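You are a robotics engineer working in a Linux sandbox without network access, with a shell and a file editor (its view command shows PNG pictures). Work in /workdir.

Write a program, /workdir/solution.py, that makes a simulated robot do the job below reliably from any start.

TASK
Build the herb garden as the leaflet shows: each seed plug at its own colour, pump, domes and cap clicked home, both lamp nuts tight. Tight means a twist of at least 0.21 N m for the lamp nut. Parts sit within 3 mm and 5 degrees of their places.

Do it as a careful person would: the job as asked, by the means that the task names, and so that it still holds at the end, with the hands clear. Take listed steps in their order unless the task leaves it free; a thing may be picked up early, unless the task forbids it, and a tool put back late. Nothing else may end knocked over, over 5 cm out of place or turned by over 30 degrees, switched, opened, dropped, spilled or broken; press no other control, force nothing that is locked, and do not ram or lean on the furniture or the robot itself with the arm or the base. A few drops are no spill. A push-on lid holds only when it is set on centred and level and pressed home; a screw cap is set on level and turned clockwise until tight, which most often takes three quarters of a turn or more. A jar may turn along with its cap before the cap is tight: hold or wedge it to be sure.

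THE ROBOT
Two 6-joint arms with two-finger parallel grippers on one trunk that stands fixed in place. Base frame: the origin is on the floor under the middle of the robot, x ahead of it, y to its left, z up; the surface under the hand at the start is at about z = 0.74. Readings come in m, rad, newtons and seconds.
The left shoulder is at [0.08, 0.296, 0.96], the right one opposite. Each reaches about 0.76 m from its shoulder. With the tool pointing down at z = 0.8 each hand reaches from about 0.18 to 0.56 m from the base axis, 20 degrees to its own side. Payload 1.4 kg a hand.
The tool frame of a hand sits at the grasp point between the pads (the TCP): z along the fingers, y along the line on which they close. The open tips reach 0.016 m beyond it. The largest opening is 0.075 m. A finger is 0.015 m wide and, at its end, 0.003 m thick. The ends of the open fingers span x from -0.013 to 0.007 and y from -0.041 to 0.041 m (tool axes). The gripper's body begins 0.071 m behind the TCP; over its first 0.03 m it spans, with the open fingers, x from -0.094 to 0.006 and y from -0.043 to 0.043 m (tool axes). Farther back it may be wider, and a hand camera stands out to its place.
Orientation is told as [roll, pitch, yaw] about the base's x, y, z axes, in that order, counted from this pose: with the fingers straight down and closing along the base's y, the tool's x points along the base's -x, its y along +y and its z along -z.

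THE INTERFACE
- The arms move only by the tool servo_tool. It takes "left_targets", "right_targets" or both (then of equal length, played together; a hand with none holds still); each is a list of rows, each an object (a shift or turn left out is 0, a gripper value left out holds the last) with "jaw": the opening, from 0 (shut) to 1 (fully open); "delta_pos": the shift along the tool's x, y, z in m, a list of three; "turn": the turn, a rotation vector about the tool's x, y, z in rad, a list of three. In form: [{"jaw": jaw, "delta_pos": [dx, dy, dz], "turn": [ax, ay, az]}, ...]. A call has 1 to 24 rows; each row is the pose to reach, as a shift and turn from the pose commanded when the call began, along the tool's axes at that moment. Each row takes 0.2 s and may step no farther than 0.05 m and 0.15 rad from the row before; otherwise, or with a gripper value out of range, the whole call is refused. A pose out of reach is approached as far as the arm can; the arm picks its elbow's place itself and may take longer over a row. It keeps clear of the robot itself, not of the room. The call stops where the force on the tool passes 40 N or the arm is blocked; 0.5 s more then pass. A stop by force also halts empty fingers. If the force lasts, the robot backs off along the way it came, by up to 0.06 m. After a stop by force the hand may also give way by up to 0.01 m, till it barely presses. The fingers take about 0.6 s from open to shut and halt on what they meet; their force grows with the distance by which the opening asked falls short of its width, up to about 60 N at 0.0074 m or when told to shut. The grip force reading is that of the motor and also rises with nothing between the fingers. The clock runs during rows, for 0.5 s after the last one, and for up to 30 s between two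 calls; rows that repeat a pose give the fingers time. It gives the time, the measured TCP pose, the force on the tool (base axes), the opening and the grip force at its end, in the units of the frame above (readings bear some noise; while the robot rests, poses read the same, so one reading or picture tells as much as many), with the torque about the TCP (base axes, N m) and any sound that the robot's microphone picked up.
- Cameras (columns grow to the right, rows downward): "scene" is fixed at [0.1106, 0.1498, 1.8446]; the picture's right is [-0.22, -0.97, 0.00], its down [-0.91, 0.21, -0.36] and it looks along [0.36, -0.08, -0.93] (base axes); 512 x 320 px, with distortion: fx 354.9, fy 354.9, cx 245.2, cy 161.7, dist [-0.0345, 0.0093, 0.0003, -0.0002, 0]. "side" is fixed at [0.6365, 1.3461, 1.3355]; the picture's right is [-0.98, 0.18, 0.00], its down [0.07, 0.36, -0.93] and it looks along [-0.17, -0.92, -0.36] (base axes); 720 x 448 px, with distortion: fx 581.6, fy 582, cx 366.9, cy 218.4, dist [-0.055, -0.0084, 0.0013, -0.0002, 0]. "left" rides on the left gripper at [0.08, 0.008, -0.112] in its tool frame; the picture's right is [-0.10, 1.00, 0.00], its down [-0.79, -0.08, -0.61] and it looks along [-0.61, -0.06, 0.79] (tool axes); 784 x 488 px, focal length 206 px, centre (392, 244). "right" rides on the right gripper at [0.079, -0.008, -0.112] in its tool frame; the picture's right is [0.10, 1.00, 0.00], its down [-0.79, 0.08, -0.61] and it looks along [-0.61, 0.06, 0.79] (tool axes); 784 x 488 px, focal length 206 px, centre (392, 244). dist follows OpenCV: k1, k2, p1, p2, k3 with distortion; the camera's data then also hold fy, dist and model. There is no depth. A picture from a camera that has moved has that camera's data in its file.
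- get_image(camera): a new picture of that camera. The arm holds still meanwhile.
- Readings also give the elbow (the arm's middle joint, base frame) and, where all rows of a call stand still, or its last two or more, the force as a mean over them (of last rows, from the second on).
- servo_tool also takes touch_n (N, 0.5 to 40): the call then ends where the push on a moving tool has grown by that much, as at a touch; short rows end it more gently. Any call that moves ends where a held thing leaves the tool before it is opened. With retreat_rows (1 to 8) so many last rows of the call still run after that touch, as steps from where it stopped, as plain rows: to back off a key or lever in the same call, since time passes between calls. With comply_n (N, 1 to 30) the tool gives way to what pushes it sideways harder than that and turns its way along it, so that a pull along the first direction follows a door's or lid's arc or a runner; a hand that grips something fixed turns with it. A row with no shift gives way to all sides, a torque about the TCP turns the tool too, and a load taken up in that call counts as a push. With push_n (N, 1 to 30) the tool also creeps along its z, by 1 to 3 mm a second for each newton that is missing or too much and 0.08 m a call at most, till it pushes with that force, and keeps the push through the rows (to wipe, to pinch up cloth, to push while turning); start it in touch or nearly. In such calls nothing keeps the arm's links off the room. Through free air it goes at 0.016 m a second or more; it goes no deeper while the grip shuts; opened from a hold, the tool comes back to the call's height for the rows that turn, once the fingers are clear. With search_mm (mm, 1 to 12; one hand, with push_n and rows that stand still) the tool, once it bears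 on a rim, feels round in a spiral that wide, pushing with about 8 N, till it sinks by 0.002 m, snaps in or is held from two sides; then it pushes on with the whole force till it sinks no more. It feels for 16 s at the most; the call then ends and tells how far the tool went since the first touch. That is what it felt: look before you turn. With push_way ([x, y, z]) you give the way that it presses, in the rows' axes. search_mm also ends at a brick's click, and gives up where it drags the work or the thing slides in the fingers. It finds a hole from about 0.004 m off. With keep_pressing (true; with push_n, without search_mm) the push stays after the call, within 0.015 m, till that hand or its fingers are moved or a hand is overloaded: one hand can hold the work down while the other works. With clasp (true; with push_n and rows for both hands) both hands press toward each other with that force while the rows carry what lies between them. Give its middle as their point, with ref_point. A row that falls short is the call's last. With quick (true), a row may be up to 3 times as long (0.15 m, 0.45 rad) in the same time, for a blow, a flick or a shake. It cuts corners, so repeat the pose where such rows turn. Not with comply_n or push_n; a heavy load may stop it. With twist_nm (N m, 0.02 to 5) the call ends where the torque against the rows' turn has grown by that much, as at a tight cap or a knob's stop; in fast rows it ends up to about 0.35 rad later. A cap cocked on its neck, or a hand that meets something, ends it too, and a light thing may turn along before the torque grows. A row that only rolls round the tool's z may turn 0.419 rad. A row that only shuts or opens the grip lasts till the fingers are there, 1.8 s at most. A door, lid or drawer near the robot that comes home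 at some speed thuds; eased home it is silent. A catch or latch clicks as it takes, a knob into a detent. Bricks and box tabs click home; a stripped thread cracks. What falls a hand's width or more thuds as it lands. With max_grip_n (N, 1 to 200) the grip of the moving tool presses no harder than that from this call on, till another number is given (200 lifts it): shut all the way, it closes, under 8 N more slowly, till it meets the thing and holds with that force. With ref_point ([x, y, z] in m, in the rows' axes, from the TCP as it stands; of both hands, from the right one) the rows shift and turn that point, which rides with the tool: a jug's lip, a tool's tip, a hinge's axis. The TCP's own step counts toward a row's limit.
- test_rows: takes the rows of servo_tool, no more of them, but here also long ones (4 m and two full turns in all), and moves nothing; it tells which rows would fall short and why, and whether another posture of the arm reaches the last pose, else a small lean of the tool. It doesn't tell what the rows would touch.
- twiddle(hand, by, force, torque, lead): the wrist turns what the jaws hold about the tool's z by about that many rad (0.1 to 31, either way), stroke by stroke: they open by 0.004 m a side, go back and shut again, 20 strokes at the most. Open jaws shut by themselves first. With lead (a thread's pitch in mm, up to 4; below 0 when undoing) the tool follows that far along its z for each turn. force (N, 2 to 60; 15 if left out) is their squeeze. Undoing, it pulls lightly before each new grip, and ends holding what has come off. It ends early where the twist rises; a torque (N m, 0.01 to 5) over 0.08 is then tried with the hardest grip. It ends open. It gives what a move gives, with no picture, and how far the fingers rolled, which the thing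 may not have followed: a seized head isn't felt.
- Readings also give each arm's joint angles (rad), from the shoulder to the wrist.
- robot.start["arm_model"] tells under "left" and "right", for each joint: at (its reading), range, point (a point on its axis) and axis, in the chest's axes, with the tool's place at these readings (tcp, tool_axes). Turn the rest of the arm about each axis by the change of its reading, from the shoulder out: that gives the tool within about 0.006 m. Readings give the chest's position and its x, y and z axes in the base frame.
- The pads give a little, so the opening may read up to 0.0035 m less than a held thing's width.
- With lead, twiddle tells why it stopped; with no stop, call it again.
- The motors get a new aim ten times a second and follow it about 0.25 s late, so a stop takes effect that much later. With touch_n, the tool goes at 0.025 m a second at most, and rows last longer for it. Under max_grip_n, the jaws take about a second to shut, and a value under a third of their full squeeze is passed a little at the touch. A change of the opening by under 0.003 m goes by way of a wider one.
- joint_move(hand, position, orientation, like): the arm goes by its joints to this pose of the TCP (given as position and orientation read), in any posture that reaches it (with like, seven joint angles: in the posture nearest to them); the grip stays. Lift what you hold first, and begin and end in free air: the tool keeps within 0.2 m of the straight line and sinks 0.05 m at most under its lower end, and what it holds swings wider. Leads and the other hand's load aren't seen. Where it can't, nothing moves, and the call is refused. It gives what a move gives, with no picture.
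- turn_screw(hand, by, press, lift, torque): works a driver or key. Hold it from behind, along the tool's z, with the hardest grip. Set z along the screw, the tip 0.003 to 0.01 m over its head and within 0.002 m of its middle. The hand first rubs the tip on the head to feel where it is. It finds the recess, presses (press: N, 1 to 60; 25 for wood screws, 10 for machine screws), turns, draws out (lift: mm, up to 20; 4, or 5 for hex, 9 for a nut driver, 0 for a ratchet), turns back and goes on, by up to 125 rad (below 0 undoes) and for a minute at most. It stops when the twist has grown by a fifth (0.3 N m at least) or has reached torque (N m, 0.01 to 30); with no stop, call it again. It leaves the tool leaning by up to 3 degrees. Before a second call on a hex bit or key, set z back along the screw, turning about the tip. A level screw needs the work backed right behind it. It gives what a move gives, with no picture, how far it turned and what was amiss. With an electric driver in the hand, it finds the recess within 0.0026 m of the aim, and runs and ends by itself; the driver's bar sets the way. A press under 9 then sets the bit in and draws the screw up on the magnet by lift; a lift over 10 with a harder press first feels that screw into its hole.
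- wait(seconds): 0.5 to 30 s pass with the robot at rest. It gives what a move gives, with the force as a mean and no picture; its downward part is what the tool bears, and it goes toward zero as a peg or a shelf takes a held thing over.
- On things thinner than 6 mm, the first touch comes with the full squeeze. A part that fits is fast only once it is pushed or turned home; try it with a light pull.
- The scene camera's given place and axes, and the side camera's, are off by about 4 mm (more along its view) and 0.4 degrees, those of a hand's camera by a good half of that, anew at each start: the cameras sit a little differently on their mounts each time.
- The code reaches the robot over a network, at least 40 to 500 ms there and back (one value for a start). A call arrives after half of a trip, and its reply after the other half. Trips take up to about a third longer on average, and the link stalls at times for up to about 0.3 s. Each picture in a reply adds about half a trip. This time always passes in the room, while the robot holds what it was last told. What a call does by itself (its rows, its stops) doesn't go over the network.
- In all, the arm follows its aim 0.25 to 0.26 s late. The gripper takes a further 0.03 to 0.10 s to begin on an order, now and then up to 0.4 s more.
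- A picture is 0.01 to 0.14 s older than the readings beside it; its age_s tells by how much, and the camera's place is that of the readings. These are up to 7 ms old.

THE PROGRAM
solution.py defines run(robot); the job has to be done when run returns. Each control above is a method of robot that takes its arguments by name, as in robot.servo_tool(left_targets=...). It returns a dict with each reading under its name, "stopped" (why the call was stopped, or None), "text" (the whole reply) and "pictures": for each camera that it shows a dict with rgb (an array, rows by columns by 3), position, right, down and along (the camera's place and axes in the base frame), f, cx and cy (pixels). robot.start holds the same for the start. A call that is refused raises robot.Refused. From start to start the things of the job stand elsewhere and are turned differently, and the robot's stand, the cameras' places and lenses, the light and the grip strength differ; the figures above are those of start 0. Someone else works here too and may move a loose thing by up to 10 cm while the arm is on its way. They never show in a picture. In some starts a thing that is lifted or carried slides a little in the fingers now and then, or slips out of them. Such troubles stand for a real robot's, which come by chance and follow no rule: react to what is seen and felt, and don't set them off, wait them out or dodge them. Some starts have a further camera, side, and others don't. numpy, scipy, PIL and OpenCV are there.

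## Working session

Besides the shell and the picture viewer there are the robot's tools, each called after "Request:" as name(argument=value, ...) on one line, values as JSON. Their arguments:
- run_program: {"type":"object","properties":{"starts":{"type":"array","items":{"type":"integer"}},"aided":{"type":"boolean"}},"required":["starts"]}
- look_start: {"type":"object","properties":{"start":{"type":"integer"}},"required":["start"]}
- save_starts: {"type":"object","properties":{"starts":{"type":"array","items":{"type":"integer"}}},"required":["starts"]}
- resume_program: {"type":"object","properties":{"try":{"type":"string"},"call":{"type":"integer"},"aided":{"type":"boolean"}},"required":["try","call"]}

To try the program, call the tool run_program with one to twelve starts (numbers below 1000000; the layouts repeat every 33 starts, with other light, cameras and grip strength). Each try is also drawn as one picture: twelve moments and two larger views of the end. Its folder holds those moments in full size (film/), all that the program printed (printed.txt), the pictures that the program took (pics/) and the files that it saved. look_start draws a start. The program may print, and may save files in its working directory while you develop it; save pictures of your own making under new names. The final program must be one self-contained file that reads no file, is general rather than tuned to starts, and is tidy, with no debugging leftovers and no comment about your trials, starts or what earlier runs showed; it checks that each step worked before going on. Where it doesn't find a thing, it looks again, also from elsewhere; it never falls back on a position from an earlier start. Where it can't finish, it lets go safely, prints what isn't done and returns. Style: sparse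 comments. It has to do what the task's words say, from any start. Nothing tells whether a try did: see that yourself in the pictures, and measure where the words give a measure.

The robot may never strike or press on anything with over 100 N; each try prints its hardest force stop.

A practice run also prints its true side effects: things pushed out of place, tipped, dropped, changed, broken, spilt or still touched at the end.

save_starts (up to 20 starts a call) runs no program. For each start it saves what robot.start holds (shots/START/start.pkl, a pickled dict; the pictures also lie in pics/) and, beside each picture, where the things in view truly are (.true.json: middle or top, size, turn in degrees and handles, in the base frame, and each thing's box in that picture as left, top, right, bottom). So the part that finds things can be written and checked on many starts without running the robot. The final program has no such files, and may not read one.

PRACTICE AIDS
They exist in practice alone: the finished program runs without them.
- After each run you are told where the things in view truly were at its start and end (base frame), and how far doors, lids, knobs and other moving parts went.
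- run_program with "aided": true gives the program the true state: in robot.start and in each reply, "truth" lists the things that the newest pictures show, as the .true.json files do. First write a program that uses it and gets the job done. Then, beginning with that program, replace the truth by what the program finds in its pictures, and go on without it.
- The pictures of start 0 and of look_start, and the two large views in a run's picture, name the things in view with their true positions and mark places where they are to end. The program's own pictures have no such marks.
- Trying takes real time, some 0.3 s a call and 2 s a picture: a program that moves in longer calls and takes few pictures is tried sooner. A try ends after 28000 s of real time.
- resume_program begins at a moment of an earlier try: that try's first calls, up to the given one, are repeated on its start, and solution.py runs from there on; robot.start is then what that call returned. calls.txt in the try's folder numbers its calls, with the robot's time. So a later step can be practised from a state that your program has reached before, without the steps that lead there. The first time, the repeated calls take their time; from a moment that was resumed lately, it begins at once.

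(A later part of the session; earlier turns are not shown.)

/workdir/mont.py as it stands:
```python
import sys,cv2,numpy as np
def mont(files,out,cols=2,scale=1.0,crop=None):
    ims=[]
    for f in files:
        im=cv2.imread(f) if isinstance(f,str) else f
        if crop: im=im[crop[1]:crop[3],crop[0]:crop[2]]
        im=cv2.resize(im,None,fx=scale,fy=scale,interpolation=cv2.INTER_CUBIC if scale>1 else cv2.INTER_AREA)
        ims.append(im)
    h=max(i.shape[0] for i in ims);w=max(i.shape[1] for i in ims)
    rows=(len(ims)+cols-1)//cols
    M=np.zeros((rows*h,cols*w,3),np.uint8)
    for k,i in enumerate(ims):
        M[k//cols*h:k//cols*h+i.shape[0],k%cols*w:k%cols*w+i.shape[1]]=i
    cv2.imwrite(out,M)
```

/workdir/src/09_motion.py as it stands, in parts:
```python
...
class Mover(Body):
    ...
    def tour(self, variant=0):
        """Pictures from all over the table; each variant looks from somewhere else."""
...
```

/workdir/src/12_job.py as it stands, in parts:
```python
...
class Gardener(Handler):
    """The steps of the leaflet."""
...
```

```bash
cd /workdir && cat src/12_job.py; cat build.py dev.py exp/ab.py ed.py lg.sh
```

```text
# ---------------------------------------------------------------- the job

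def between(A, B, share):
    return A @ small(difference(A, B) * share)


class Gardener(Handler):
    """The steps of the leaflet."""

    def ends(self, T):
        """For each arm, the sign of x at the end of a long part that is nearer to it."""
        return {arm: arm.sign * np.sign(T[1, 0]) for arm in self.arms}

    def workplace(self, tank):
        """The pose, straight ahead of which the way is free, in which both sockets are best reached."""
        fixed, options = self.obstacles(tank, *self.world.all(*SMALL)), []
        ahead = np.sign(tank.T[1, 0]) * 90
        for x, y, turn in itertools.product(np.arange(0.41, 0.56, 0.01), np.arange(-0.12, 0.17, 0.01), range(-9, 10, 3)):
            T = pose((x, y, TABLE), rz((ahead + turn) * DEG))
            far = max(norm((carry(T, EX * end * POST_X * MM) - shoulder(arm.side)[:3, 3])[:2])
                      for arm, end in self.ends(T).items())
            options.append((far + 0.001 * abs(turn), T))
        bar = self.world.all('bar')
        for _, T in sorted(options, key=lambda option: option[0]):
            balls = np.array([shape_balls(between(tank.T, T, share), tank.shape) for share in (0.35, 0.7, 1)])
            if clearance(balls[-1], bar, 0) > 0.029 and clearance(balls, fixed, 0).min() > 0.008:
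                return T
        raise Mishap('there is no room to draw the tank nearer')

    def end_holds(self, thing, way, places, without):
        """A hold for each arm, at its end of a long part, that serves all along a way, or None."""
        chosen, things = [], self.obstacles(thing, *without)
        for arm, end in self.ends(thing.T).items():
            holds = [hold for x, y in places
                     for hold in self.holds(thing, thing.T, range(-30, 51, 10), [arm], (end * x, y, 0), 0, without)]
            costs = [self.rate(arm, [T @ hold.G for T in way], hold.width + SPARE, 0, things, 0.04).max()
                     + 0.2 * self.rate(arm, [thing.T @ hold.G], hold.width + SPARE, 0, [thing])[0] for hold in holds]
            if min(costs, default=np.inf) == np.inf:
                return None
            chosen.append(holds[np.argmin(costs)])
        dbg('end holds', [hold.lean for hold in chosen])
        return chosen

    def draw_tank(self):
        """Clears the way and draws the tank near enough to work on it with upright hands."""
        tank = self.world.all('tank')[0]
        goal = self.workplace(tank)
        way = [between(tank.T, goal, share) for share in np.linspace(0, 1, 16)]
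        holds = self.end_holds(tank, way + [raised(goal, 0.04)], [(0.1655, y) for y in (-0.02, 0, 0.02)],
                               self.world.all(*SMALL))
        if not holds:
            raise Mishap('the tank is out of reach')
        dbg('tank goal', goal[:3, 3], yaw_of(goal) / DEG, [h.lean for h in holds])
        balls = np.vstack([shape_balls(T, tank.shape) for T in way]
                          + [arm_balls(h.arm, h.arm.reach(T @ h.G), h.width + SPARE) for T in way for h in holds])
        for thing in sorted(self.world.all(*SMALL), key=lambda thing: -thing.shape.high[2]):
            if clearance(balls, [thing], 0) < (0.029 if thing.kind == 'nut' else 0.008):
                hold, T = self.plan(thing, [], [Posed(T, tank.shape) for T in way])
                self.pick(thing, hold)
                self.deliver(self.set_down, hold.arm, T)
        dbg_save(self, 'cleared')
        self.grasp(tank, *holds)
        grips = {arm: inv(tank.T) @ arm.T for arm in self.arms}
        self.follow({arm: [arm.solve(T @ G) for T in way] for arm, G in grips.items()})
        beyond = dict.fromkeys(grips, 0)
        for _ in range(3):
            misses = {arm: (carry(goal @ G, PAD) - carry(arm.T, PAD)) * (1, 1, 0) for arm, G in grips.items()}
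            dbg('  dragged', *[miss / MM for miss in misses.values()])
            if max(map(norm, misses.values())) < 7 * MM:
                break
            beyond = {arm: np.clip(beyond[arm] + 0.8 * misses[arm], -0.04, 0.04) for arm in grips}
            self.follow({arm: list(np.linspace(arm.aim, arm.solve(pose(beyond[arm]) @ goal @ G), 5)[1:])
                         for arm, G in grips.items()})
        self.jaws(self.arms, holds[0].width + SPARE)
        tank.local = goal
        tank.forget(doubt((8, 5, 0.2), (0.05, 0.05, 2)))
        self.rise(self.arms, 0.04)
        for arm in self.arms:
            self.confirm(arm, tank)
        dbg('tank', difference(goal, tank.T) / doubt(1, 1))

    def mount_bar(self, posts):
        """Lays the bar over both studs, with a hand at each of its holes."""
        def seat():
            a, b = (carry(post.T, EZ * 0.1497) for post in posts)
            return pose((a + b) / 2, rz(yaw + wrap(np.arctan2(b[1] - a[1], b[0] - a[0]) - yaw, np.pi)))

        def over(height):
            T = raised(seat(), height)
            return pose(T[:3, 3], ry(-tilt * height / 0.04) @ T[:3, :3])

        def poses(T):
            return {arm: T @ inv(local) for arm, local in locals_.items()}

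        def sight(anew=True):
            aims = {}
            for arm, end in self.ends(bar.T).items():
                post = max(posts, key=lambda post: arm.sign * post.T[1, 3])
                bar.parent, bar.local = arm, locals_[arm]
                if anew:
                    bar.forget(0)
                    bar.loosen(doubt((1.5, 0.4, 1.5), (1, 1.5, 1)), arm.T)
                    self.confirm(arm, post, bar)
                    locals_[arm] = bar.local
                aims[arm] = Aim(carry(bar.T, EX * end * POST_X * MM), carry(post.T, EZ * post.shape.high[2]), 0)
            along = bar.T[:3, 0]
            excess = np.array([(mark - point) @ along for point, mark, _ in aims.values()])
            dbg('  excess', excess / MM)
            return {arm: aim._replace(mark=aim.mark - along * extra)
                    for (arm, aim), extra in zip(aims.items(), excess - excess.mean())}

        bar = self.world.all('bar')[0]
        yaw = yaw_of(bar.T)
        for tilt in np.array([0, 3, 6, 9, 13]) * DEG:
            before = raised(between(bar.T, over(0.04), 0.3), 0.7 * (over(0.04) - bar.T)[2, 3])
            way = [between(A, B, share) for A, B in ((bar.T, before), (before, over(0.04)))
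                   for share in np.linspace(0.1, 1, 10)]
            holds = self.end_holds(bar, way, [(x, 0) for x in (0.155, 0.17)], [])
            if holds:
                break
        else:
            raise Mishap('the bar cannot be lifted over the posts')
        dbg('tilt', tilt / DEG)
        self.grasp(bar, *holds)
        locals_ = {hold.arm: inv(hold.G) for hold in holds}
        self.left.held = self.right.held = bar
        for part in (way[:10], way[10:]):
            self.follow({arm: [arm.solve(poses(T)[arm]) for T in part] for arm in self.arms})
            sight()
        self.approach(poses(over(0.032)), 5 * MM, 3 * MM)
        self.enter(sight, Gate(25, 1))
        self.glide(poses(over(-MM)), 0.004)
        sight()
        self.left.held = self.right.held = None
        bar.attach(posts[0].parent)
        bar.loosen(doubt(1, (1, 0.3, 0.3)))
        self.jaws(self.arms, holds[0].width + SPARE)
        self.rise(self.arms, 0.035)
        for arm in self.arms:
            self.confirm(arm, bar)
        dbg('bar', difference(seat(), bar.T) / doubt(1, 1))

    def screw(self, arm, seat):
        def orbit(T, angle):
            axis = pose(carry(T, nut.local[:3, 3]))
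            return axis @ pose(R=rz(angle)) @ inv(axis) @ T

        def arc(T, step):
            poses = [orbit(T, step * k) for k in range(1, 30)]
            free = self.rate(arm, poses, 0.0304 + SPARE, 0, self.obstacles(nut, *self.world.all('bar', 'post'))) < 8
            return [arm.solve(T) for T in poses[:np.argmin(np.r_[free, False])]]

        nut = arm.held
        over, sight = self.present(arm, seat)
        gate = seat.gates[0]
        self.approach({arm: over(gate.height * MM + CLEAR)}, 9 * MM, 4 * MM, 0.006)
        aims = self.line_up(functools.partial(sight, height=gate.height * MM), gate.play * MM)
        dbg_save(self, 'overstud' + arm.side)
        dbg('sunk', self.dip(aims, 6 * MM) / MM)
        self.unsettle(arm)
        sight(True)
        dbg('on stud', (nut.T - seat.T)[:3, 3] / MM)
        grip = 10
        for stroke in range(14):
            way = arc(raised(arm.T, -MM), -0.1)
            for k in range(0, len(way), 8):
                self.follow({arm: way[k:k + 8]})
                dbg('  turned', k, (arm.aim - arm.q) * 1000, (nut.T - seat.T)[:3, 3] / MM)
            if abs(arm.aim - arm.q)[5] > 0.024:
                grip *= 1.4
            if grip > 60:
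                break
            T = arm.T
            self.jaws([arm], 0.0304 + SPARE)
            self.follow({arm: arc(T, 0.13)})
            self.jaws([arm], 0, max_grip_n=grip)
            nut.loosen(doubt(1.5, 1))
            self.look(arm, self.world.all('bar')[0], nut)
            dbg('stroke', stroke, len(way), grip, arm.width / MM, (nut.T - seat.T)[:3, 3] / MM)
        self.release(arm)

    def still_holds(self, arm):
        return arm.held and arm.width > min(GRIPS[arm.held.kind].widths.values()) * MM - 5 * MM

    def deliver(self, put, arm, place):
        """Puts a held part somewhere, and tries again as long as it stays in the hand."""
        for tries_left in (2, 1, 0):
            try:
                return put(arm, place)
            except Mishap as mishap:
                dbg('MISHAP in hand', mishap)
                self.play({arm: [arm.q]})
                if not (tries_left and self.still_holds(arm)):
                    raise
                self.rise([arm], max(0.02, self.sunken(arm.held) + 0.012))
                arm.held.loosen(doubt((3, 0.3, 3), (1, 6, 1)), arm.T)
                self.confirm(arm, arm.held)

    def fit(self, kind, seat):
        """Fetches a part, regripping it on the way if need be, and fits it."""
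        loose = [thing for thing in self.world.all(kind) if thing not in self.done.values()]
        if not loose:
            raise Mishap(f'no {kind} is to be found')
        thing = min(loose, key=lambda thing: norm(thing.middle - seat.T[:3, 3]))
        for _ in range(5):
            puts = self.holds(thing, seat.T, seat.leans, rise=seat.overhead)
            if not puts:
                raise Mishap(f'the place of the {kind} cannot be reached')
            hold, T = self.plan(thing, puts)
            self.pick(thing, hold)
            if T is None:
                self.deliver(self.screw if kind == 'nut' else self.insert, hold.arm, seat)
                thing.attach(seat.parent)
                return thing
            self.deliver(self.set_down, hold.arm, T)
        raise Mishap(f'no grip on the {kind} serves to fit it')

    def let_go(self):
        """Sets down what the hands still hold and lifts them clear."""
        self.play({arm: [arm.q] for arm in self.arms})
        for arm in self.arms:
            thing = arm.held
            for place in itertools.islice(self.spots(thing, [arm], []), 6) if thing else ():
                with contextlib.suppress(Mishap):
                    if self.still_holds(arm):
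                        self.set_down(arm, pose(place) @ resting(thing.kind, levelled(thing.kind, thing.T)[:3, :3]))
            if arm.held:
                self.world.lose(arm.held)
                arm.held = None
                self.jaws([arm], arm.width + SPARE)
        self.rise(self.arms, 0.03)

    def step(self, name, kind, action, *arguments):
        """Does a step of the job, clearing up and looking round again after each mishap."""
        for tries_left in (4, 3, 2, 1, 0):
            try:
                if name not in self.done:
                    if self.world.changed or self.world.missing(kind):
                        self.resurvey(kind)
                    self.done[name] = action(*arguments)
                    dbg_save(self, name)
                return self.done[name]
            except Mishap as mishap:
                dbg('MISHAP', name, mishap)
                self.let_go()
                if not tries_left:
                    raise

    def build(self):
        def fit(name, kind, *seat):
            return self.step(name, kind, self.fit, kind, Seat(*seat))

        if not self.world:
            self.done = {}
            self.survey()
            dbg_save(self, 'survey')
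        self.step('tank', 'tank', self.draw_tank)
        tank, clicking = self.world.all('tank')[0], (16, 24, 32)
        if MODE != 'A':
            if MODE != 'B':
                fit('pump', 'pump', tank, (0, 0, 7.5), [Gate(62, 6), Gate(5.5, 0.6)], 20, clicking)
            deck = fit('deck', 'deck', tank, (0, 0, 62), [Gate(7.5, 0.8, 6)], 30, [4])
            herbs = {herb: HERBS[herb] for herb in (list(HERBS)[1::2] if MODE == 'B' else HERBS)}
            baskets = {herb: fit(f'{herb} basket', 'basket', deck, (x, 0, -31.3), [Gate(35.8, 1.4)], 60)
                       for herb, (_, x) in herbs.items()}
            for herb, basket in baskets.items():
                fit(f'{herb} plug', herb, basket, (0, 0, 3), [Gate(46, 2.2), Gate(27, 1.3)], 70)
            for herb, basket in baskets.items():
                fit(f'{herb} dome', 'dome', basket, (0, 0, 38.8), [Gate(24, 2.5), Gate(10, 0.8)], 20, clicking)
            fit('cap', 'cap', deck, (0, 0, 8), [Gate(14.8, 0.8)], 20, clicking)
        if MODE != 'B':
            posts = [fit(f'post {k}', 'post', tank, (x, 0, 40), [Gate(29.4, 0.5)], 57, [6])
                     for k, x in enumerate((-POST_X, POST_X), 1)]
            self.step('lamp bar', 'bar', self.mount_bar, posts)
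            for k, post in enumerate(posts, 1):
                fit(f'nut {k}', 'nut', post, (0, 0, 165.4), [Gate(9, 0.7)], 40)


MODE = ''


def run(robot):
    Gardener(robot).build()
"""build.py [experiment.py | final]: concatenates src into solution.py"""
import glob, sys, re
def source(): return '\n\n'.join(open(f).read() for f in sorted(glob.glob('/workdir/src/[0-9]*.py')))
if __name__ == '__main__':
    s = source(); a = sys.argv[1:]
    if a == ['final']: s = ''.join(l for l in s.splitlines(True) if not re.match(r'\s*dbg\w*\(', l))
    else: s += open('/workdir/dev.py').read() + open('/workdir/devpickle.py').read() + ''.join(open(f).read() for f in a)
    compile(s, 'solution.py', 'exec'); open('/workdir/solution.py', 'w').write(s); print(s.count('\n'), 'lines')


# ---- development harness
import pickle, time, sys, traceback
np.set_printoptions(precision=3, suppress=True, linewidth=170)
class Recorder:
    def __init__(s, robot):
        s._r = robot; s.start = robot.start; s.Refused = robot.Refused; s._f = open('log.pkl', 'wb'); s.n = 0; s.t = 0
        s._put('start', {}, robot.start)
    def _put(s, name, kw, r):
        r = dict(r); r['pictures'] = {k: {a: b for a, b in v.items() if a != 'rgb'} for k, v in (r.get('pictures') or {}).items()}
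        s.t = r.get('time_s', s.t)
        pickle.dump((name, kw, r), s._f); s._f.flush()
    def __getattr__(s, name):
        f = getattr(s._r, name)
        def call(**kw):
            r = f(**kw); s.n += 1; s._put(name, kw, r); return r
        return call
_REC = None
_DBG = None
def dbg(*a):
    global _DBG
    if _DBG is None: _DBG = open('dbg.txt', 'w')
    print('[%d %.0fs]' % (_REC.n, _REC.t) if _REC else '', *a, file=_DBG, flush=True)
def dbg2(*a): pass
def dbg_reply(r):
    extra = [l for l in r['text'].splitlines() if not l.startswith(('time_s', 'left_', 'right_', 'chest', 'left joints', 'right joints', 'stops so far'))]
    if extra: dbg('    >>', ' | '.join(extra)[:300])
def dbg_route(slack, n):
    if slack < 0 or n > 25: dbg("tight route", slack, n)
def dbg_trim(arm, step): pass
def dbg_view(G, view, things, matches, marks):
    dbg('    look', view.arm.side[0], *['%s %.2f/%d/%d' % (t.kind.upper() if t in things else t.kind[:4], m.support, m.amount, m.surprise) for t, m in zip(marks + list(things), matches)])
    pickle.dump((_REC.n, view.arm.side, view.T, view.posture.T, view.width, view.arm.balance, [(t.kind, t.T, t in things) for t in G.world.things]), _VIEWS); _VIEWS.flush()
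def dbg_tour(G, views): dbg('TOUR missing', [k for k in KINDS if G.world.missing(k)])
def dbg_save(G, name):
    robot, G.robot = G.robot, None
    open(f'state_{name}.pkl', 'wb').write(dumps(G)); G.robot = robot; dbg('SAVED', name)
_run = globals().get('run')
def run(robot):
    global _REC, _VIEWS
    _VIEWS = open('views.pkl', 'wb')
    _REC = Recorder(robot)
    try: (globals().get('main') or _run)(_REC)
    except Exception: dbg(traceback.format_exc()); print(traceback.format_exc()[-150:])
    dbg('cpu', time.process_time())

def main(robot):
    global MODE
    n = int(os.getcwd().rsplit('start', 1)[1].split('_')[0])
    MODE = {1: 'A', 2: 'B'}.get(n // 33, '')
    dbg('MODE', MODE)
    Gardener(robot).build()
def sub(f, a, b):
    import glob
    f = glob.glob(f'/workdir/src/{f}*')[0] if f[0].isdigit() else f
    s = open(f).read(); assert s.count(a) == 1, (f, a, s.count(a)); open(f, 'w').write(s.replace(a, b))
def between(f, a, b, new):
    """replaces from the start of a up to (not including) b; b=None: to the end"""
    import glob
    f = glob.glob(f'/workdir/src/{f}*')[0] if f[0].isdigit() else f
    s = open(f).read(); assert s.count(a) == 1, (f, a, s.count(a)); i = s.index(a); j = s.index(b, i + 1) if b else len(s)
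    open(f, 'w').write(s[:i] + new + s[j:])
#!/bin/bash
# lg.sh RUN FROM_CALL TO_CALL [l]: dbg lines (looks only shown in brief unless l)
awk -v a=$2 -v b=$3 '{n=substr($1,2)+0} /^\[/ && n>=a && n<=b' runs/$1/dbg.txt | { [ "$4" = l ] && cat || sed -E '/look/{s/ [a-z]{3,4} [0-9.]+\/[0-9]+\/[0-9]+//g}'; } | sed -E 's/ [0-9]+s\]/]/; s/ +/ /g; s/\[ /[/g; s/(\.[0-9][0-9])[0-9]+/\1/g' | cut -c1-170
```

```bash
cd /workdir && for r in 37 70 71 72; do echo == $r; grep SAVED runs/022_start$r/dbg.txt | tr '\n' ' ' | sed 's/SAVED//g'; echo; tail -1 runs/022_start$r/dbg.txt; done; cat devpickle.py; cat off.py | head -80; cat see.py
```

```text
== 37
[23 28s]  survey [86 152s]  cleared [98 170s]  tank [173 290s]  post 1 [233 383s]  post 2 [277 440s]  lamp bar [327 520s]  overstudleft [447 772s]  nut 1 [483 825s]  overstudright 
[717 1264s] cpu 70.263699639
== 70
[23 28s]  survey [83 149s]  cleared [95 167s]  tank [124 212s]  deck [143 243s]  thyme basket [160 272s]  chive basket [184 313s]  thyme plug [203 341s]  chive plug [237 391s]  thyme dome [259 424s]  chive dome [278 456s]  cap 
[278 456s] cpu 34.137731277
== 71
[23 36s]  survey [79 168s]  cleared [92 193s]  tank [114 236s]  deck [130 268s]  thyme basket [146 300s]  chive basket [166 339s]  thyme plug [186 376s]  chive plug [211 421s]  thyme dome [281 551s]  chive dome [470 888s]  cap 
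[470 888s] cpu 37.837940438
== 72
[23 25s]  survey [89 143s]  cleared [101 160s]  tank [210 301s]  deck [225 323s]  thyme basket [242 349s]  chive basket [264 385s]  thyme plug [288 419s]  chive plug [311 450s]  thyme dome [336 483s]  chive dome [357 514s]  cap 
[357 514s] cpu 39.888638504
Belief.__getstate__ = lambda s: dict(s.__dict__, blocks=dict(s.blocks))
Belief.__setstate__ = lambda s, d: s.__dict__.update(d, blocks=weakref.WeakValueDictionary(d['blocks']))
import io
class _P(pickle.Pickler):
    def persistent_id(s, o):
        if isinstance(o, type) and globals().get(o.__name__) is o and o.__module__ in (__name__, 'builtins') : return ('c', o.__name__)
        if isinstance(o, Shape):
            for k, v in SHAPES.items():
                if v is o: return ('s', k)
class _U(pickle.Unpickler):
    def persistent_load(s, p): return globals()[p[1]] if p[0] == 'c' else SHAPES[p[1]]
def dumps(o): f = io.BytesIO(); _P(f).dump(o); return f.getvalue()
def load_state(run, name, robot=None):
    G = _U(open(f'/workdir/runs/{run}/state_{name}.pkl', 'rb')).load(); G.robot = robot; return G
"""offline helpers: loads src, replays logs"""
import glob, pickle, sys, time
for _f in sorted(glob.glob('/workdir/src/[0-9]*.py')): exec(compile(open(_f).read(), _f, 'exec'))
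np.set_printoptions(precision=4, suppress=True, linewidth=170)
from mont import mont
def dbg(*a): print(*a)
def readlog(run):
    f = open(f'/workdir/runs/{run}/log.pkl', 'rb'); L = []
    while True:
        try: L.append(pickle.load(f))
        except EOFError: return L
class Replay:
    class Refused(Exception): pass
    def __init__(s, run):
        s.L = readlog(run); s.start = s.L[0][2]; s.n = 0; s.run = run
        k = [i for i, e in enumerate(s.L) if e[0] == 'get_image']
        fs = sorted(glob.glob(f'/workdir/runs/{run}/pics/*.png'), key=lambda f: int(f.split('/')[-1].split('_')[0]))
        s.files = dict(zip(k, fs[-len(k):]))
    def __getattr__(s, name):
        def call(**kw):
            s.n += 1; nm, k, r = s.L[s.n]; assert nm == name, (s.n, nm, name)
            for v in r['pictures'].values(): v['rgb'] = cv2.imread(s.files[s.n])[..., ::-1]
            return r
        return call
def views_of(run, cls=None, count=999):
    """body and the views of a run, following the logged commands"""
    R = Replay(run); B = (cls or Body)(R); V = []
    while R.n + 1 < len(R.L) and len(V) < count:
        name, kw, r = R.L[R.n + 1]
        if name == 'get_image':
            if kw['camera'] in SIDES: V.append(B.picture(getattr(B, kw['camera']))); V[-1].others = {a: (a.posture, a.width) for a in B.arms}; V[-1].n = R.n
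            else: R.n += 1
            continue
        R.n += 1
        for a in B.arms:
            rows = kw.get(a.side + '_targets')
            if r['stopped']: a.aim = a.angles(r)
            elif rows: a.aim = inverse(forward(a.aim) @ small(np.r_[rows[-1]['delta_pos'], rows[-1]['turn']]))
            a.read(r)
    return B, V
def ortho(v, F, w, h, s=0.0002, grid=0.01, gamma=0.6):
    """picture on the xy plane of pose F (x right, y down)"""
    a, b = np.meshgrid(np.arange(-w / 2, w / 2, s), np.arange(-h / 2, h / 2, s))
    im = cv2.remap(v.rgb[..., ::-1], v.pixels(carry(inv(v.T) @ F, np.dstack([a, b, 0 * a]))).astype(np.float32), None, cv2.INTER_CUBIC)
    im = (255 * (im / 255.) ** gamma).astype(np.uint8)
    for x in np.arange(-30, 31) * grid:
        for y in np.arange(-30, 31) * grid: cv2.circle(im, (int((x + w / 2) / s), int((y + h / 2) / s)), 3 if x == y == 0 else 1, (0, 0, 255), -1)
    return im
def overlay(v, items, scale=3, crop=None, fingers=False, gamma=0.75, pad=12):
    """items: list of Posed; draws the visible edge samples; crop: index of the item to crop round"""
    scene = list(items) + v.robot(); pts = []
    for k, p in enumerate(scene[:len(items) + 2 * fingers]):
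        o = Outline(v, p.T, p.shape, scene[:k] + scene[k + 1:])
        if len(o.samples):
            st, pl = o.peaks(p.T, 3); pts += list(zip(o.project(p.T)[1], (st * np.exp(-(pl / 1.2) ** 2 / 2)).max(1), o.weight))
    x0, y0, x1, y1 = 0, 0, 784, 488
    if isinstance(crop, int):
        p = items[crop]; uv = v.pixels(carry(inv(v.T) @ p.T, np.vstack([s.body.corners for s in p.shape.solids])))
        c = (uv.min(0) + uv.max(0)) / 2; r = min(np.ptp(uv, axis=0).max() / 2 + pad, 300); x0, y0, x1, y1 = *(c - r), *(c + r); scale = scale / (2 * r) if scale > 50 else scale
    elif crop: x0, y0, x1, y1 = crop
    M = np.array([[-scale, 0, x1 * scale], [0, -scale, y1 * scale]], float)
    im = cv2.warpAffine(v.rgb[..., ::-1], M, (int((x1 - x0) * scale), int((y1 - y0) * scale)), flags=cv2.INTER_CUBIC); im = (255 * (im / 255.) ** gamma).astype(np.uint8)
    for uv, s, w in pts:
        cv2.circle(im, tuple((16 * (M @ [*uv, 1])).astype(int).tolist()), 20 if w > 0.5 else 12, (0, 255, 0) if s > 0.4 else (0, 0, 255), -1, cv2.LINE_AA, 4)
    return im
def old_views(runs):
    D = [pickle.load(open(f'/workdir/runs/{r}/log.pkl', 'rb')) for r in runs]
    class F:
        start = D[0]['start']
        def get_image(s, camera): return s.start
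    B = Body(F()); V = []
    for d in D:
        for e in d['log']:
            if e['k'] == 'pic' and e['cam'] == e['side']:
                a = getattr(B, e['side']); a.aim = e['cu']; u = e['u']; s = a.sign; n = a.side
                a.read({n + '_joint angles': [-s * u[0], u[1], 0, u[2], u[3], s * u[4] + np.pi / 2, s * u[5]], n + '_position': e['p'], n + '_width': e['w'], n + '_contact_force': 0, n + '_wrist_torque': 0})
                V.append(View(a, e['pic']))
    return B, V
def true_things(layout):
    from tr import truth
"""see.py RUN CALL[:kind[:radius_px]] ... [-n no overlay]: the pictures of these calls with the believed edges"""
from off import *
def load_views(run):
    f = open(f'/workdir/runs/{run}/views.pkl', 'rb'); D = {}
    while True:
        try: e = pickle.load(f); D[e[0]] = e
        except EOFError: return D
class V_(View):
    T = None
    def __init__(s, R, e):
        n, side, s.T, P, s.width, bal, s.things = e; N = namedtuple('N', 'T balance'); s.posture = s.arm = N(P, bal)
        s.rgb = np.ascontiguousarray(cv2.imread(R.files[n])[..., ::-1]); p = R.L[n][2]['pictures'][side]; s.focal = p['f']; s.middle = np.array([p['cx'], p['cy']]) - 0.5
        s.lens = np.array([[s.focal, 0, s.middle[0]], [0, s.focal, s.middle[1]], [0, 0, 1]])
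if __name__ == '__main__':
    run = glob.glob(f'/workdir/runs/{sys.argv[1]}')[0].split('/')[-1]; R = Replay(run); D = load_views(run); ims = []
    for a in sys.argv[2:]:
        if a == '-n': continue
        a = a.split(':'); v = V_(R, D[min(D, key=lambda n: abs(n - int(a[0])))])
        items = [Posed(T, SHAPES[k]) for k, T, _ in v.things if v.shows(T, SHAPES[k])] * ('-n' not in sys.argv)
        if len(a) == 1: ims.append(overlay(v, items, 1)); continue
        k, T, _ = max((t for t in v.things if t[0] == a[1]), key=lambda t: t[2] - norm(t[1][:3, 3] - v.posture.T[:3, 3])); r = int(a[2]) if len(a) > 2 else 60
        c = v.pixels(carry(inv(v.T) @ T, np.array(eval(a[3])) * MM if len(a) > 3 else SHAPES[k].centre)); ims.append(overlay(v, items, 200 / r, (*(c - r), *(c + r))))
    mont(ims, '/workdir/v/a.png', min(len(ims), 2 if ims[0].shape[1] > 500 else 3 if len(ims) != 4 else 4))
```

View /workdir/start0/pics/000_side.png

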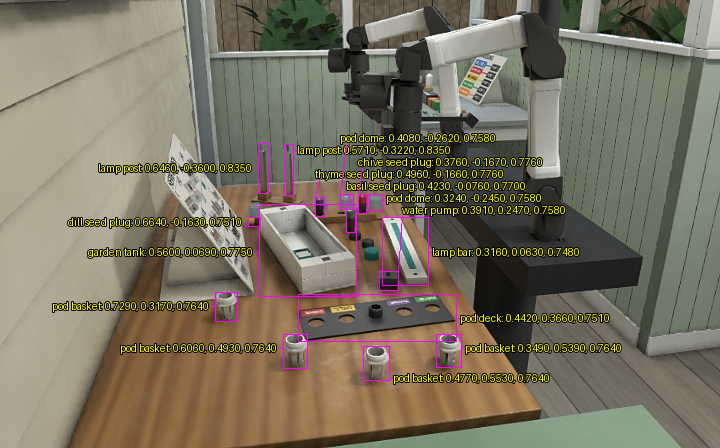

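```bash
cd /workdir && cat runs/02[0-3]*/dbg.txt | grep '>>' | sed -E 's/^\[[0-9 s]+\] +>> //; s/-?[0-9]+(\.[0-9]+)?/N/g' | sort | uniq -c | sort -rn | cut -c1-330 | head -30; cat exp/e6.py; cat runs/023_start10/dbg.txt | cut -c1-250 | head -40
```

```text
      7 left hand out of reach, approached as far as the arm can: row N (row N: joint N at its end (N is at the shoulder); short by N m and N rad)
      5 heard: snap
      4 left hand out of reach, approached as far as the arm can: row N (row N: the arm would meet the robot's body; short by N m and N rad)
      4 left hand out of reach, approached as far as the arm can: row N (row N: joint N at its end (N is at the shoulder); short by N m and N rad) | right hand out of reach, approached as far as the arm can: row N (row N: joint N at its end (N is at the shoulder); short by N m and N rad)
      3 heard: snap | 
      2 right hand out of reach, approached as far as the arm can: row N (row N: joint N at its end (N is at the shoulder); short by N m and N rad)
      2  | stopped in row N (right hand): the force on the tool passed its limit at N N (the readings are from after the stop); the commanded pose is now the measured one
      1 stopped in row N (right hand): the held thing left the tool; the commanded pose is now the measured one
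      1 stopped in row N (left hand): the held thing left the tool; the commanded pose is now the measured one
      1 heard: thud
      1  | stopped in row N (left hand): the force on the tool passed its limit at N N (the readings are from after the stop); the commanded pose is now the measured one

def main(robot):
    B = Mover(robot); rng = np.random.default_rng(int(os.getcwd().rsplit('start', 1)[1]))
    B.follow({a: sweep(a.q, a.mirrored(HOME)) for a in B.arms})
    out = []
    for a in B.arms:
        n = 0
        while n < 250:
            T = pose(rng.uniform((0.18, -0.15, 0.75), (0.38, 0.62, 0.9)) * (1, a.sign, 1), rz(rng.uniform(-2, 2)) @ ry(-rng.uniform(-0.5, 1.1)) @ DOWN)
            q = inverse(inv(shoulder(a.side)) @ T)
            if joint_margin(q) < 0.05 or min(carry(T, hand_balls(0.05)[:, :3])[:, 0]) > 0.23: continue
            n += 1
            way = np.linspace(a.command, q, 8)[1:]
            steps = [difference(forward(a.command), forward(p)).tolist() for p in way]
            try: r = robot.test_rows(**{a.side + '_targets': [dict(delta_pos=s[:3], turn=s[3:]) for s in steps]})
            except robot.Refused as e: dbg('refused', e); continue
            out.append((a.side, way, r['text']))
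    pickle.dump(out, open('body.pkl', 'wb'))
    a = B.left
    def lose():
        bad = np.array([0.3, 0.01, 2.71, -0.12, -0.03, -0.08]); T = raised(pose((-0.02, 0, 0)) @ forward(bad), 0.03)
        r = B.play({a: sweep(a.q, inverse(T))})
        return r
    r = lose()
    try:
        r = robot.joint_move(hand='left', position=r['left_position'], orientation=r['left_orientation'], like=r['left_joint angles'])
        dbg('jm', (a.angles(r) - a.q) * 1000, r['time_s']); dbg_reply(r)
    except robot.Refused as e: dbg('refused', e)
    a.command = a.aim = a.posture.q; a.read(r)
    B.follow({a: sweep(a.q, a.mirrored(HOME))}); dbg('home', (a.q - HOME) * 1000)
    for k in range(4):
        r = robot.servo_tool(left_targets=[dict(delta_pos=[0, 0, 0.005 * (-1) ** k * j]) for j in (1, 2)], touch_n=0.5); dbg('touch', r['stopped'], r['left_contact_force'])
[505 28s] jm [-2.984  0.369  0.286 -7.355 -2.196 -1.391] 28.2
[506 31s] home [ 2.113  2.003  7.972 -2.028  2.07  -3.43 ]
[507 32s] touch stopped in row 2 (left hand): the force on the tool changed by as much as was asked; the commanded pose now lies on the row's line, as far along as the tool got [-0.8, -1.0, -0.8]
[508 33s] touch stopped in row 2 (left hand): the force on the tool changed by as much as was asked; the commanded pose now lies on the row's line, as far along as the tool got [-0.1, -0.1, 0.2]
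[509 34s] touch stopped in row 2 (left hand): the force on the tool changed by as much as was asked; the commanded pose now lies on the row's line, as far along as the tool got [0.3, -0.8, -0.6]
[510 35s] touch stopped in row 2 (left hand): the force on the tool changed by as much as was asked; the commanded pose now lies on the row's line, as far along as the tool got [0.1, 0.2, 0.7]
[510 35s] cpu 1.690836387
```

```bash
cd /workdir && ./lg.sh 022_start37 277 447 | grep -v look | head -120
```

```text
[277] bar [0.4 0.89 0.19 -0.30 0.31 0.17]
[277] SAVED lamp bar
[299] sought pump 0.01 0.01 [1.11 0.98 -0.00 -0.00 0.00 0.12]
[299] sought pump 0.01 0.02 [-0.47 0.98 0. -0.00 -0.00 8.82]
[299] sought pump 0.03 0.03 [-1.2 -1.14 0.01 -0.01 -0. 4.58]
[299] gone pump
[299] found pump [0.35 0.03 0.76 ] 0.38 89
[299] TOUR missing []
[299] pick nut left lean 10 cost 2.1 [0.33 0.35 0.74 ]
[303] approach [-0.59 -0.37 0.34]
[304] gripped nut [-2.10]
[306] in hand [-0.42 -0.01 -0.14 -0.17 0.51 0.06]
[309] approach [0.56 -1.4 5.84]
[310] approach [-0.22 -0.91 -0.06]
[311] line up seen [-0.12 -0.69] turn -0.00 tilt [0.18 0.04] height 7.3
[312] line up [1.48 0.32] turn 0.00 tilt [-0.04 0.14] height 4.8
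[313] line up [-3.42 0.19] turn 0.00 tilt [1.14 -0.20] height 5.1
[314] line up [0.81 -1.34] turn 0.00 tilt [0.28 0.37] height 5.2
[315] line up [-1.58 1.34] turn 0.00 tilt [0.45 -0.36] height 5.2
[316] line up [2.09 -2.90] turn 0.00 tilt [0.40 0.90] height 5.3
[317] line up [0.23 -0.45] turn 0.00 tilt [0.33 0.18] height 5.1
[318] line up seen [0.37 -0.99] turn -0.00 tilt [0.14 0.35 ] height 5.2
[319] line up [0.93 0.02] turn -0.00 tilt [-0.10 0.20] height 5.3
[320] line up seen [1.02 -0.17 ] turn -0.00 tilt [-0.22 0.28] height 5.2
[321] line up [0.59 -2.77] turn -0.00 tilt [0.14 0.71] height 5.2
[322] line up [2.20 -1.19] turn -0.00 tilt [-0.44 0.56] height 4.8
[323] line up [-0.61 0.85] turn -0.00 tilt [-0.17 -0.21] height 7.0
[324] line up seen [-0.93 0.94] turn -0.00 tilt [-0.08 -0.30] height 7.1
[325] line up [3.50 -1.66] turn 0.00 tilt [-0.35 0.82] height 7.3
[326] line up [-0.01 -0.98] turn -0.00 tilt [0.08 0.21] height 7.3
[327] line up seen [-0.05 -0.79] turn -0.00 tilt [0.10 0.12] height 7.3
[327] SAVED overstudleft
[328] sunk 3.09
[329] on stud [0.70 -1.03 6.47]
[330] turned 0 [-11.02 -19.06 17.86 15.73 -11.42 -14.18] [0.65 -1.11 6.47]
[331] turned 8 [-2.89 -18.23 16.74 13.24 -14.72 -21.10] [-0.47 -1.57 6.27]
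[332] turned 16 [8.58 -19.56 19.41 10.14 11.05 -21.67] [-0.22 -1.18 6.43]
[337] sought bar 0.00 0.96 [0.61 1.90 0.24 -0.96 -0.22 0.52]
[337] stroke 0 19 10 32.19 [-3.83 1.76 5.91]
[338] turned 0 [-9.05 26.30 -21.13 1.87 -14.08 -21.02] [-2.05 0.66 5.45]
[339] turned 8 [-10.35 -20.66 18.53 -3.79 -10.88 -22.13] [-0.60 -0.50 5.42]
[340] turned 16 [-6.69 -25.60 24.57 26.67 -14.37 -25.96] [-0.95 -1.52 5.02]
[341] turned 24 [-8.37 -17.72 11.98 30.75 -11.50 -16.61] [-2.16 -0.31 4.75]
[346] stroke 1 29 10 30.09 [-4.43 2.10 5.29]
[347] turned 0 [-9.74 -15.53 13.48 11.32 -9.10 -31.37] [2.09 0.14 3.94 ]
[348] turned 8 [-13.65 -20.06 15.70 12.48 -1.74 -23.34] [1.62 -2.19 4.55]
[349] turned 16 [-6.81 -15.72 7.41 8.22 -4.43 -23.24] [-2.35 -2.63 4.00]
[350] turned 24 [-3.33 -22.22 17.39 23.85 -3.26 -21.82] [-4.60 -1.70 3.96]
[354] stroke 2 29 10 32.9 [-4.60 1.14 5.86]
[355] turned 0 [-10.59 -20.37 17.49 -6.57 -19.27 -22.56] [-2.18 0.92 5.39]
[356] turned 8 [-11.06 -15.40 7.36 4.32 -20.41 -21.66] [-2.00 0.42 4.66]
[357] turned 16 [-6.75 -20.69 15.31 14.57 -19.88 -22.77] [-1.95 -0.41 4.67]
[358] turned 24 [1.24 -16.72 13.56 26.02 -15.92 -31.82] [-3.65 -1.05 4.12]
[362] stroke 3 29 14.0 29.6 [-4.46 1.57 5.23]
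[363] turned 0 [-8.03 -22.44 21.93 -14.61 -19.73 -23.15 ] [-2.47 0.68 4.93]
[364] turned 8 [-11.29 -16.52 12.48 -2.01 -14.04 -16.05] [-0.97 0.79 4.67]
[365] turned 16 [-4.30 -20.48 17.63 23.65 -6.53 -21.26] [-1.05 -0.19 4.43]
[366] turned 24 [5.01 11.70 -10.95 23.90 -11.21 -26.05] [-3.38 0.03 5.16]
[370] stroke 4 29 19.59 32.09 [-4.33 3.25 3.59]
[371] turned 0 [-11.22 -15.85 13.20 -7.71 -12.93 -14.46] [-2.46 3.98 3.48]
[372] turned 8 [-0.20 -18.32 15.17 -5.59 -20.04 -21.38] [-1.35 3.01 2.89]
[373] turned 16 [10.70 -18.09 15.12 29.90 -23.82 -14.44] [0.27 2.24 3.06 ]
[374] turned 24 [8.87 19.83 -13.05 37.14 -19.23 -10.44] [0.25 2.19 2.87]
[378] sought bar 0.14 0.93 [0.32 -2.18 -0.59 0.99 -0.14 -0.46 ]
[378] stroke 5 29 19.59 26.3 [-0.47 3.56 2.32]
[379] turned 0 [-9.88 -24.91 24.37 -9.45 -7.81 -20.78] [2.47 1.24 1.92]
[380] turned 8 [7.16 -14.88 8.64 2.50 -3.98 -15.41] [1.28 -0.10 1.69]
[381] turned 16 [15.16 -20.86 18.67 24.32 -2.11 -27.17] [-0.70 -1.76 1.63]
[382] turned 24 [14.99 23.41 -16.97 24.59 -3.65 -17.68] [-2.17 -0.36 2.24]
[386] stroke 6 29 19.59 33.2 [0.87 3.60 1.28]
[387] turned 0 [-2.36 -25.99 19.14 -9.25 4.32 -19.37] [1.25 -1.15 -1.13]
[388] turned 8 [12.12 -23.64 15.04 -13.76 3.63 -19.91] [-0.86 -1.64 -1.38]
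[389] turned 16 [12.17 22.28 -21.67 12.68 -5.06 -19.40] [-4.23 1.92 -0.74]
[390] turned 24 [9.54 21.88 -15.25 9.93 -12.85 -17.28] [-2.11 3.53 0.83]
[394] stroke 7 29 19.59 32.4 [1.32 4.78 0.50]
[395] turned 0 [4.41 -27.38 22.77 -2.62 5.34 -24.63] [3.43 -1.68 -1.54]
[396] turned 8 [10.40 -30.67 14.42 -17.16 -7.25 -15.84] [-0.05 3.55 -5.06]
[397] turned 16 [11.39 21.29 -15.90 9.68 -15.22 -19.72] [-2.12 5.78 -0.54]
[398] turned 24 [12.25 17.30 -12.32 9.30 -12.83 -18.78] [-1.71 4.61 -1.04]
[402] stroke 8 29 19.59 33.09 [0.63 4.04 1.60]
[403] turned 0 [8.67 -18.87 10.22 12.93 14.38 -20.72] [4.20 -2.68 0.01]
[404] turned 8 [8.25 -21.29 1.76 -12.45 -5.94 -15.5 ] [-1.61 3.90 -3.36]
[405] turned 16 [11.15 17.31 -14.57 12.53 -12.42 -18.06] [-1.41 3.81 -0.03]
[406] turned 24 [13.28 22.21 -14.71 10.79 -14.66 -17.49] [-1.96 3.52 1.66]
[410] stroke 9 29 19.59 32.30 [0.63 3.25 2.81]
[411] turned 0 [8.28 -28.33 12.21 -9.58 -4.31 -16.64] [0.38 2.19 -2.02]
[412] turned 8 [9.59 -25.54 7.65 -8.61 -7.89 -12.76] [-0.68 1.44 -2.31]
[413] turned 16 [11.31 17.58 -8.23 4.73 -11.86 -18.51] [-3.12 2.55 2.52]
[414] turned 24 [11.79 15.37 -8.22 8.75 -11.96 -20.14] [-2.29 1.82 1.74]
[419] stroke 10 29 19.59 32.5 [0.51 3.36 3.11]
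[420] turned 0 [7.19 -31.92 20.06 -16.55 5.17 -13.85] [1.00 3.44 -1.06]
[421] turned 8 [14.47 -23.51 11.40 -16.55 -10.91 -23.01] [-2.17 0.63 -0.37]
[422] turned 16 [9.85 19.85 -14.95 13.08 -12.68 -16.37] [-2.35 3.06 2.01]
[423] turned 24 [10.15 21.10 -17.62 12.21 -9.85 -16.41] [-3.81 2.02 1.79]
[427] stroke 11 29 19.59 32.80 [1.64 5.67 1.58]
[428] turned 0 [10.62 -31.09 22.99 -18.24 -4.90 -15.12 ] [1.74 4.40 -1.61]
[429] turned 8 [9.38 -15.27 7.19 -12.42 -11.19 -18.70] [2.14 4.16 -3.48]
[430] turned 16 [10.75 24.26 -20.56 12.16 -15.90 -19.70] [-2.55 6.52 0.62 ]
[431] turned 24 [0.22 27.88 -26.65 16.85 -10.52 -19.2 ] [-3.55 4.92 0.59]
[435] stroke 12 29 19.59 30.09 [-0.28 0.35 3.20]
[436] turned 0 [9.50 -28.39 8.00 -5.69 -12.01 -18.12] [-0.49 -0.49 -3.01]
[437] turned 8 [7.74 20.6 -17.48 -9.64 -6.41 -15.6 ] [-1.08 -0.75 1.92]
[438] turned 16 [2.64 19.75 -12.15 14.23 -10.63 -16.60] [-2.44 -0.30 2.60]
[439] turned 24 [-10.78 17.03 -5.19 5.73 -11.83 -15.85] [-2.14 1.36 3.20]
[444] stroke 13 29 19.59 33.09 [-2.31 0.88 2.88]
[447] SAVED nut 1
```

```bash
cd /workdir && cat exp/det.py exp/cache.py exp/fake.py; sed -n 78,200p off.py; ls runs/022_start37; df -h . | tail -1
```

```text
import sys;sys.path.insert(0,'/workdir')
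import off
from off import *
from cache import surveyed
log=[];off.dbg=lambda *a:log.append(a)
if '-v' in sys.argv: off.dbg2=print;sys.argv.remove('-v')
ims=[]
for run in sys.argv[1:]:
    B,V,spots=surveyed(run);t0=t1=time.process_time();W=World(B.belief,V);log.clear();W.survey(V,spots)
    print(run,len(spots),'t %.1f %.1f'%(t1-t0,time.process_time()-t1),'missing',[k for k in KINDS if W.missing(k)],' '.join(l[1][:4]+l[3][1:] for l in log if l[0]=='found'))
    P=[];Q=[];N=[]
    for k,T,t in true_things(int(run.split('start')[1])):
        c=W.all(k)
        if c: f=min(c,key=lambda f:norm(f.middle-t['centre']));P.append(f.middle);Q.append(t['centre']);N.append((k,wrap(yaw_of(f.T)/DEG-t['yaw'],SYMMETRY[k]) if k in SYMMETRY else 0))
    P=np.array(P);Q=np.array(Q);A=cv2.estimateAffinePartial2D(P[:,:2]*1000,Q[:,:2]*1000)[0];E=np.c_[P[:,:2]*1000@A[:,:2].T+A[:,2],P[:,2]*1000]-Q*1000
    print('  scale %.4f'%np.hypot(*A[0,:2]),'rms',np.median(abs(E),0).round(1),[(k,e.round(1).tolist(),round(y)) for (k,y),e in zip(N,E) if norm(e)>2 or abs(y)>2])
    ims.append(overlay(V[1],W.scene(),1.6,(100,0,700,320)))
mont(ims[:6],'v/a.png',2)
"""calibrated surveys, pickled"""
import sys;sys.path.insert(0,'/workdir')
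import off, os
from off import *
def surveyed(run):
    f=f'/workdir/cache/{run}.pkl'
    if os.path.exists(f): return pickle.load(open(f,'rb'))
    B,V=views_of(run,count=14)
    for a in B.arms: own=[v for v in V if v.arm is a];balance_colours(own);calibrate_mount(own)
    spots=calibrate(B.belief,V);B.robot=None
    pickle.dump((B,V,spots),open(f,'wb'));return B,V,spots
"""dry run of the plans with a perfect robot and no pictures"""
import sys;sys.path[:0]=['/workdir','/workdir/exp']
import off
from off import *
from cache import surveyed
class Fake(Gardener):
    t=0
    def play(s,ways,width=None,**o):
        s.t+=0.9+0.2*max(map(len,ways.values()))
        for a,w in ways.items():
            a.q=a.aim=w[-1];a.posture=Posture(a.model,a.q,np.zeros(6),a.posture)
            if width is not None: a.width=width or s.want
        return dict(stopped=None,text='click')
    def grasp(s,t,*h): s.want=h[0].width;super().grasp(t,*h)
    def look(s,arm,*things): s.t+=0.5;return [Match(t.T,1,100) for t in things]
    def survey(s): pass
    def let_go(s): raise
Arm.lead=lambda s,w:list(w);Arm.friction=lambda s,q,w:w*1e-9;Arm.pushing=lambda s,q,f,p:q
def fake(run):
    f=f'/workdir/cache/w{run}.pkl'
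    if os.path.exists(f'/workdir/runs/{run}/state_survey.pkl'): G=load_state(run,'survey')
    else:
        if not os.path.exists(f):
            G,V,spots=surveyed(run);G.world=World(G.belief,V);G.world.survey(V,spots);open(f,'wb').write(dumps(G))
        G=off._U(open(f,'rb')).load()
    G.__class__=Fake;G.done={};G.world.changed=False;G.sounds=''
    for a in G.arms: a.drag=np.array([a.FRICTION]*2)
    return G
if __name__=='__main__':
  v='-v' in sys.argv
  for run in [a for a in sys.argv[1:] if a!='-v']:
    log=[];off.dbg=lambda *a:(log.append(a),v and print(*a));G=fake(run);t0=time.process_time()
    try: G.build()
    except Mishap as e:
        import traceback;print('MISHAP',e,[f'{f.name}:{f.lineno}' for f in traceback.extract_tb(e.__traceback__)][1:])
    print(run,'sim %.0f cpu %.0f'%(G.t,time.process_time()-t0),*[l[1][:2] for l in log if l[0]=='tank goal'],' '.join({'pick':lambda:f'{l[1]}:{l[2][0]}{l[4]}','set down':lambda:'v','end holds':lambda:str(l[1]),'tight route':lambda:'T%.0f'%(l[1]*1000)}.get(l[0])() for l in log if l[0] in('end holds','pick','set down','tight route')))
    return B, V
def true_things(layout):
    from tr import truth
    out = []
    for t in sorted(truth(layout % 33), key=lambda t: -t['size'][0]):
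        w = t['name'].split(); out.append((w[0] if w[-1] == 'plug' else w[-1], pose((*t['centre'][:2], t['foot_top_z'][0]), rz(t['yaw'] * DEG)), t))
    return out
def dbg2(*a): pass
exec(open('/workdir/devpickle.py').read())
dbg_tour = dbg_reply = dbg_trim = dbg_view = dbg_save = dbg2
def dbg_route(slack, n):
    if slack < 0 or n > 25: dbg("tight route", slack, n)
calls.txt
dbg.txt
film
film.png
log.pkl
pics
printed.txt
solution.py
state_cleared.pkl
state_lamp bar.pkl
state_nut 1.pkl
state_overstudleft.pkl
state_overstudright.pkl
state_post 1.pkl
state_post 2.pkl
state_survey.pkl
state_tank.pkl
views.pkl
/dev/vda        252G  4.0G   78G   5% /
```

```bash
cd /workdir && cat > exp/sv.py <<'E'

def main(robot):
    G = Gardener(robot); G.tour(0); G.tour(1)
E
python build.py exp/sv.py
```

```text
2195 lines
```

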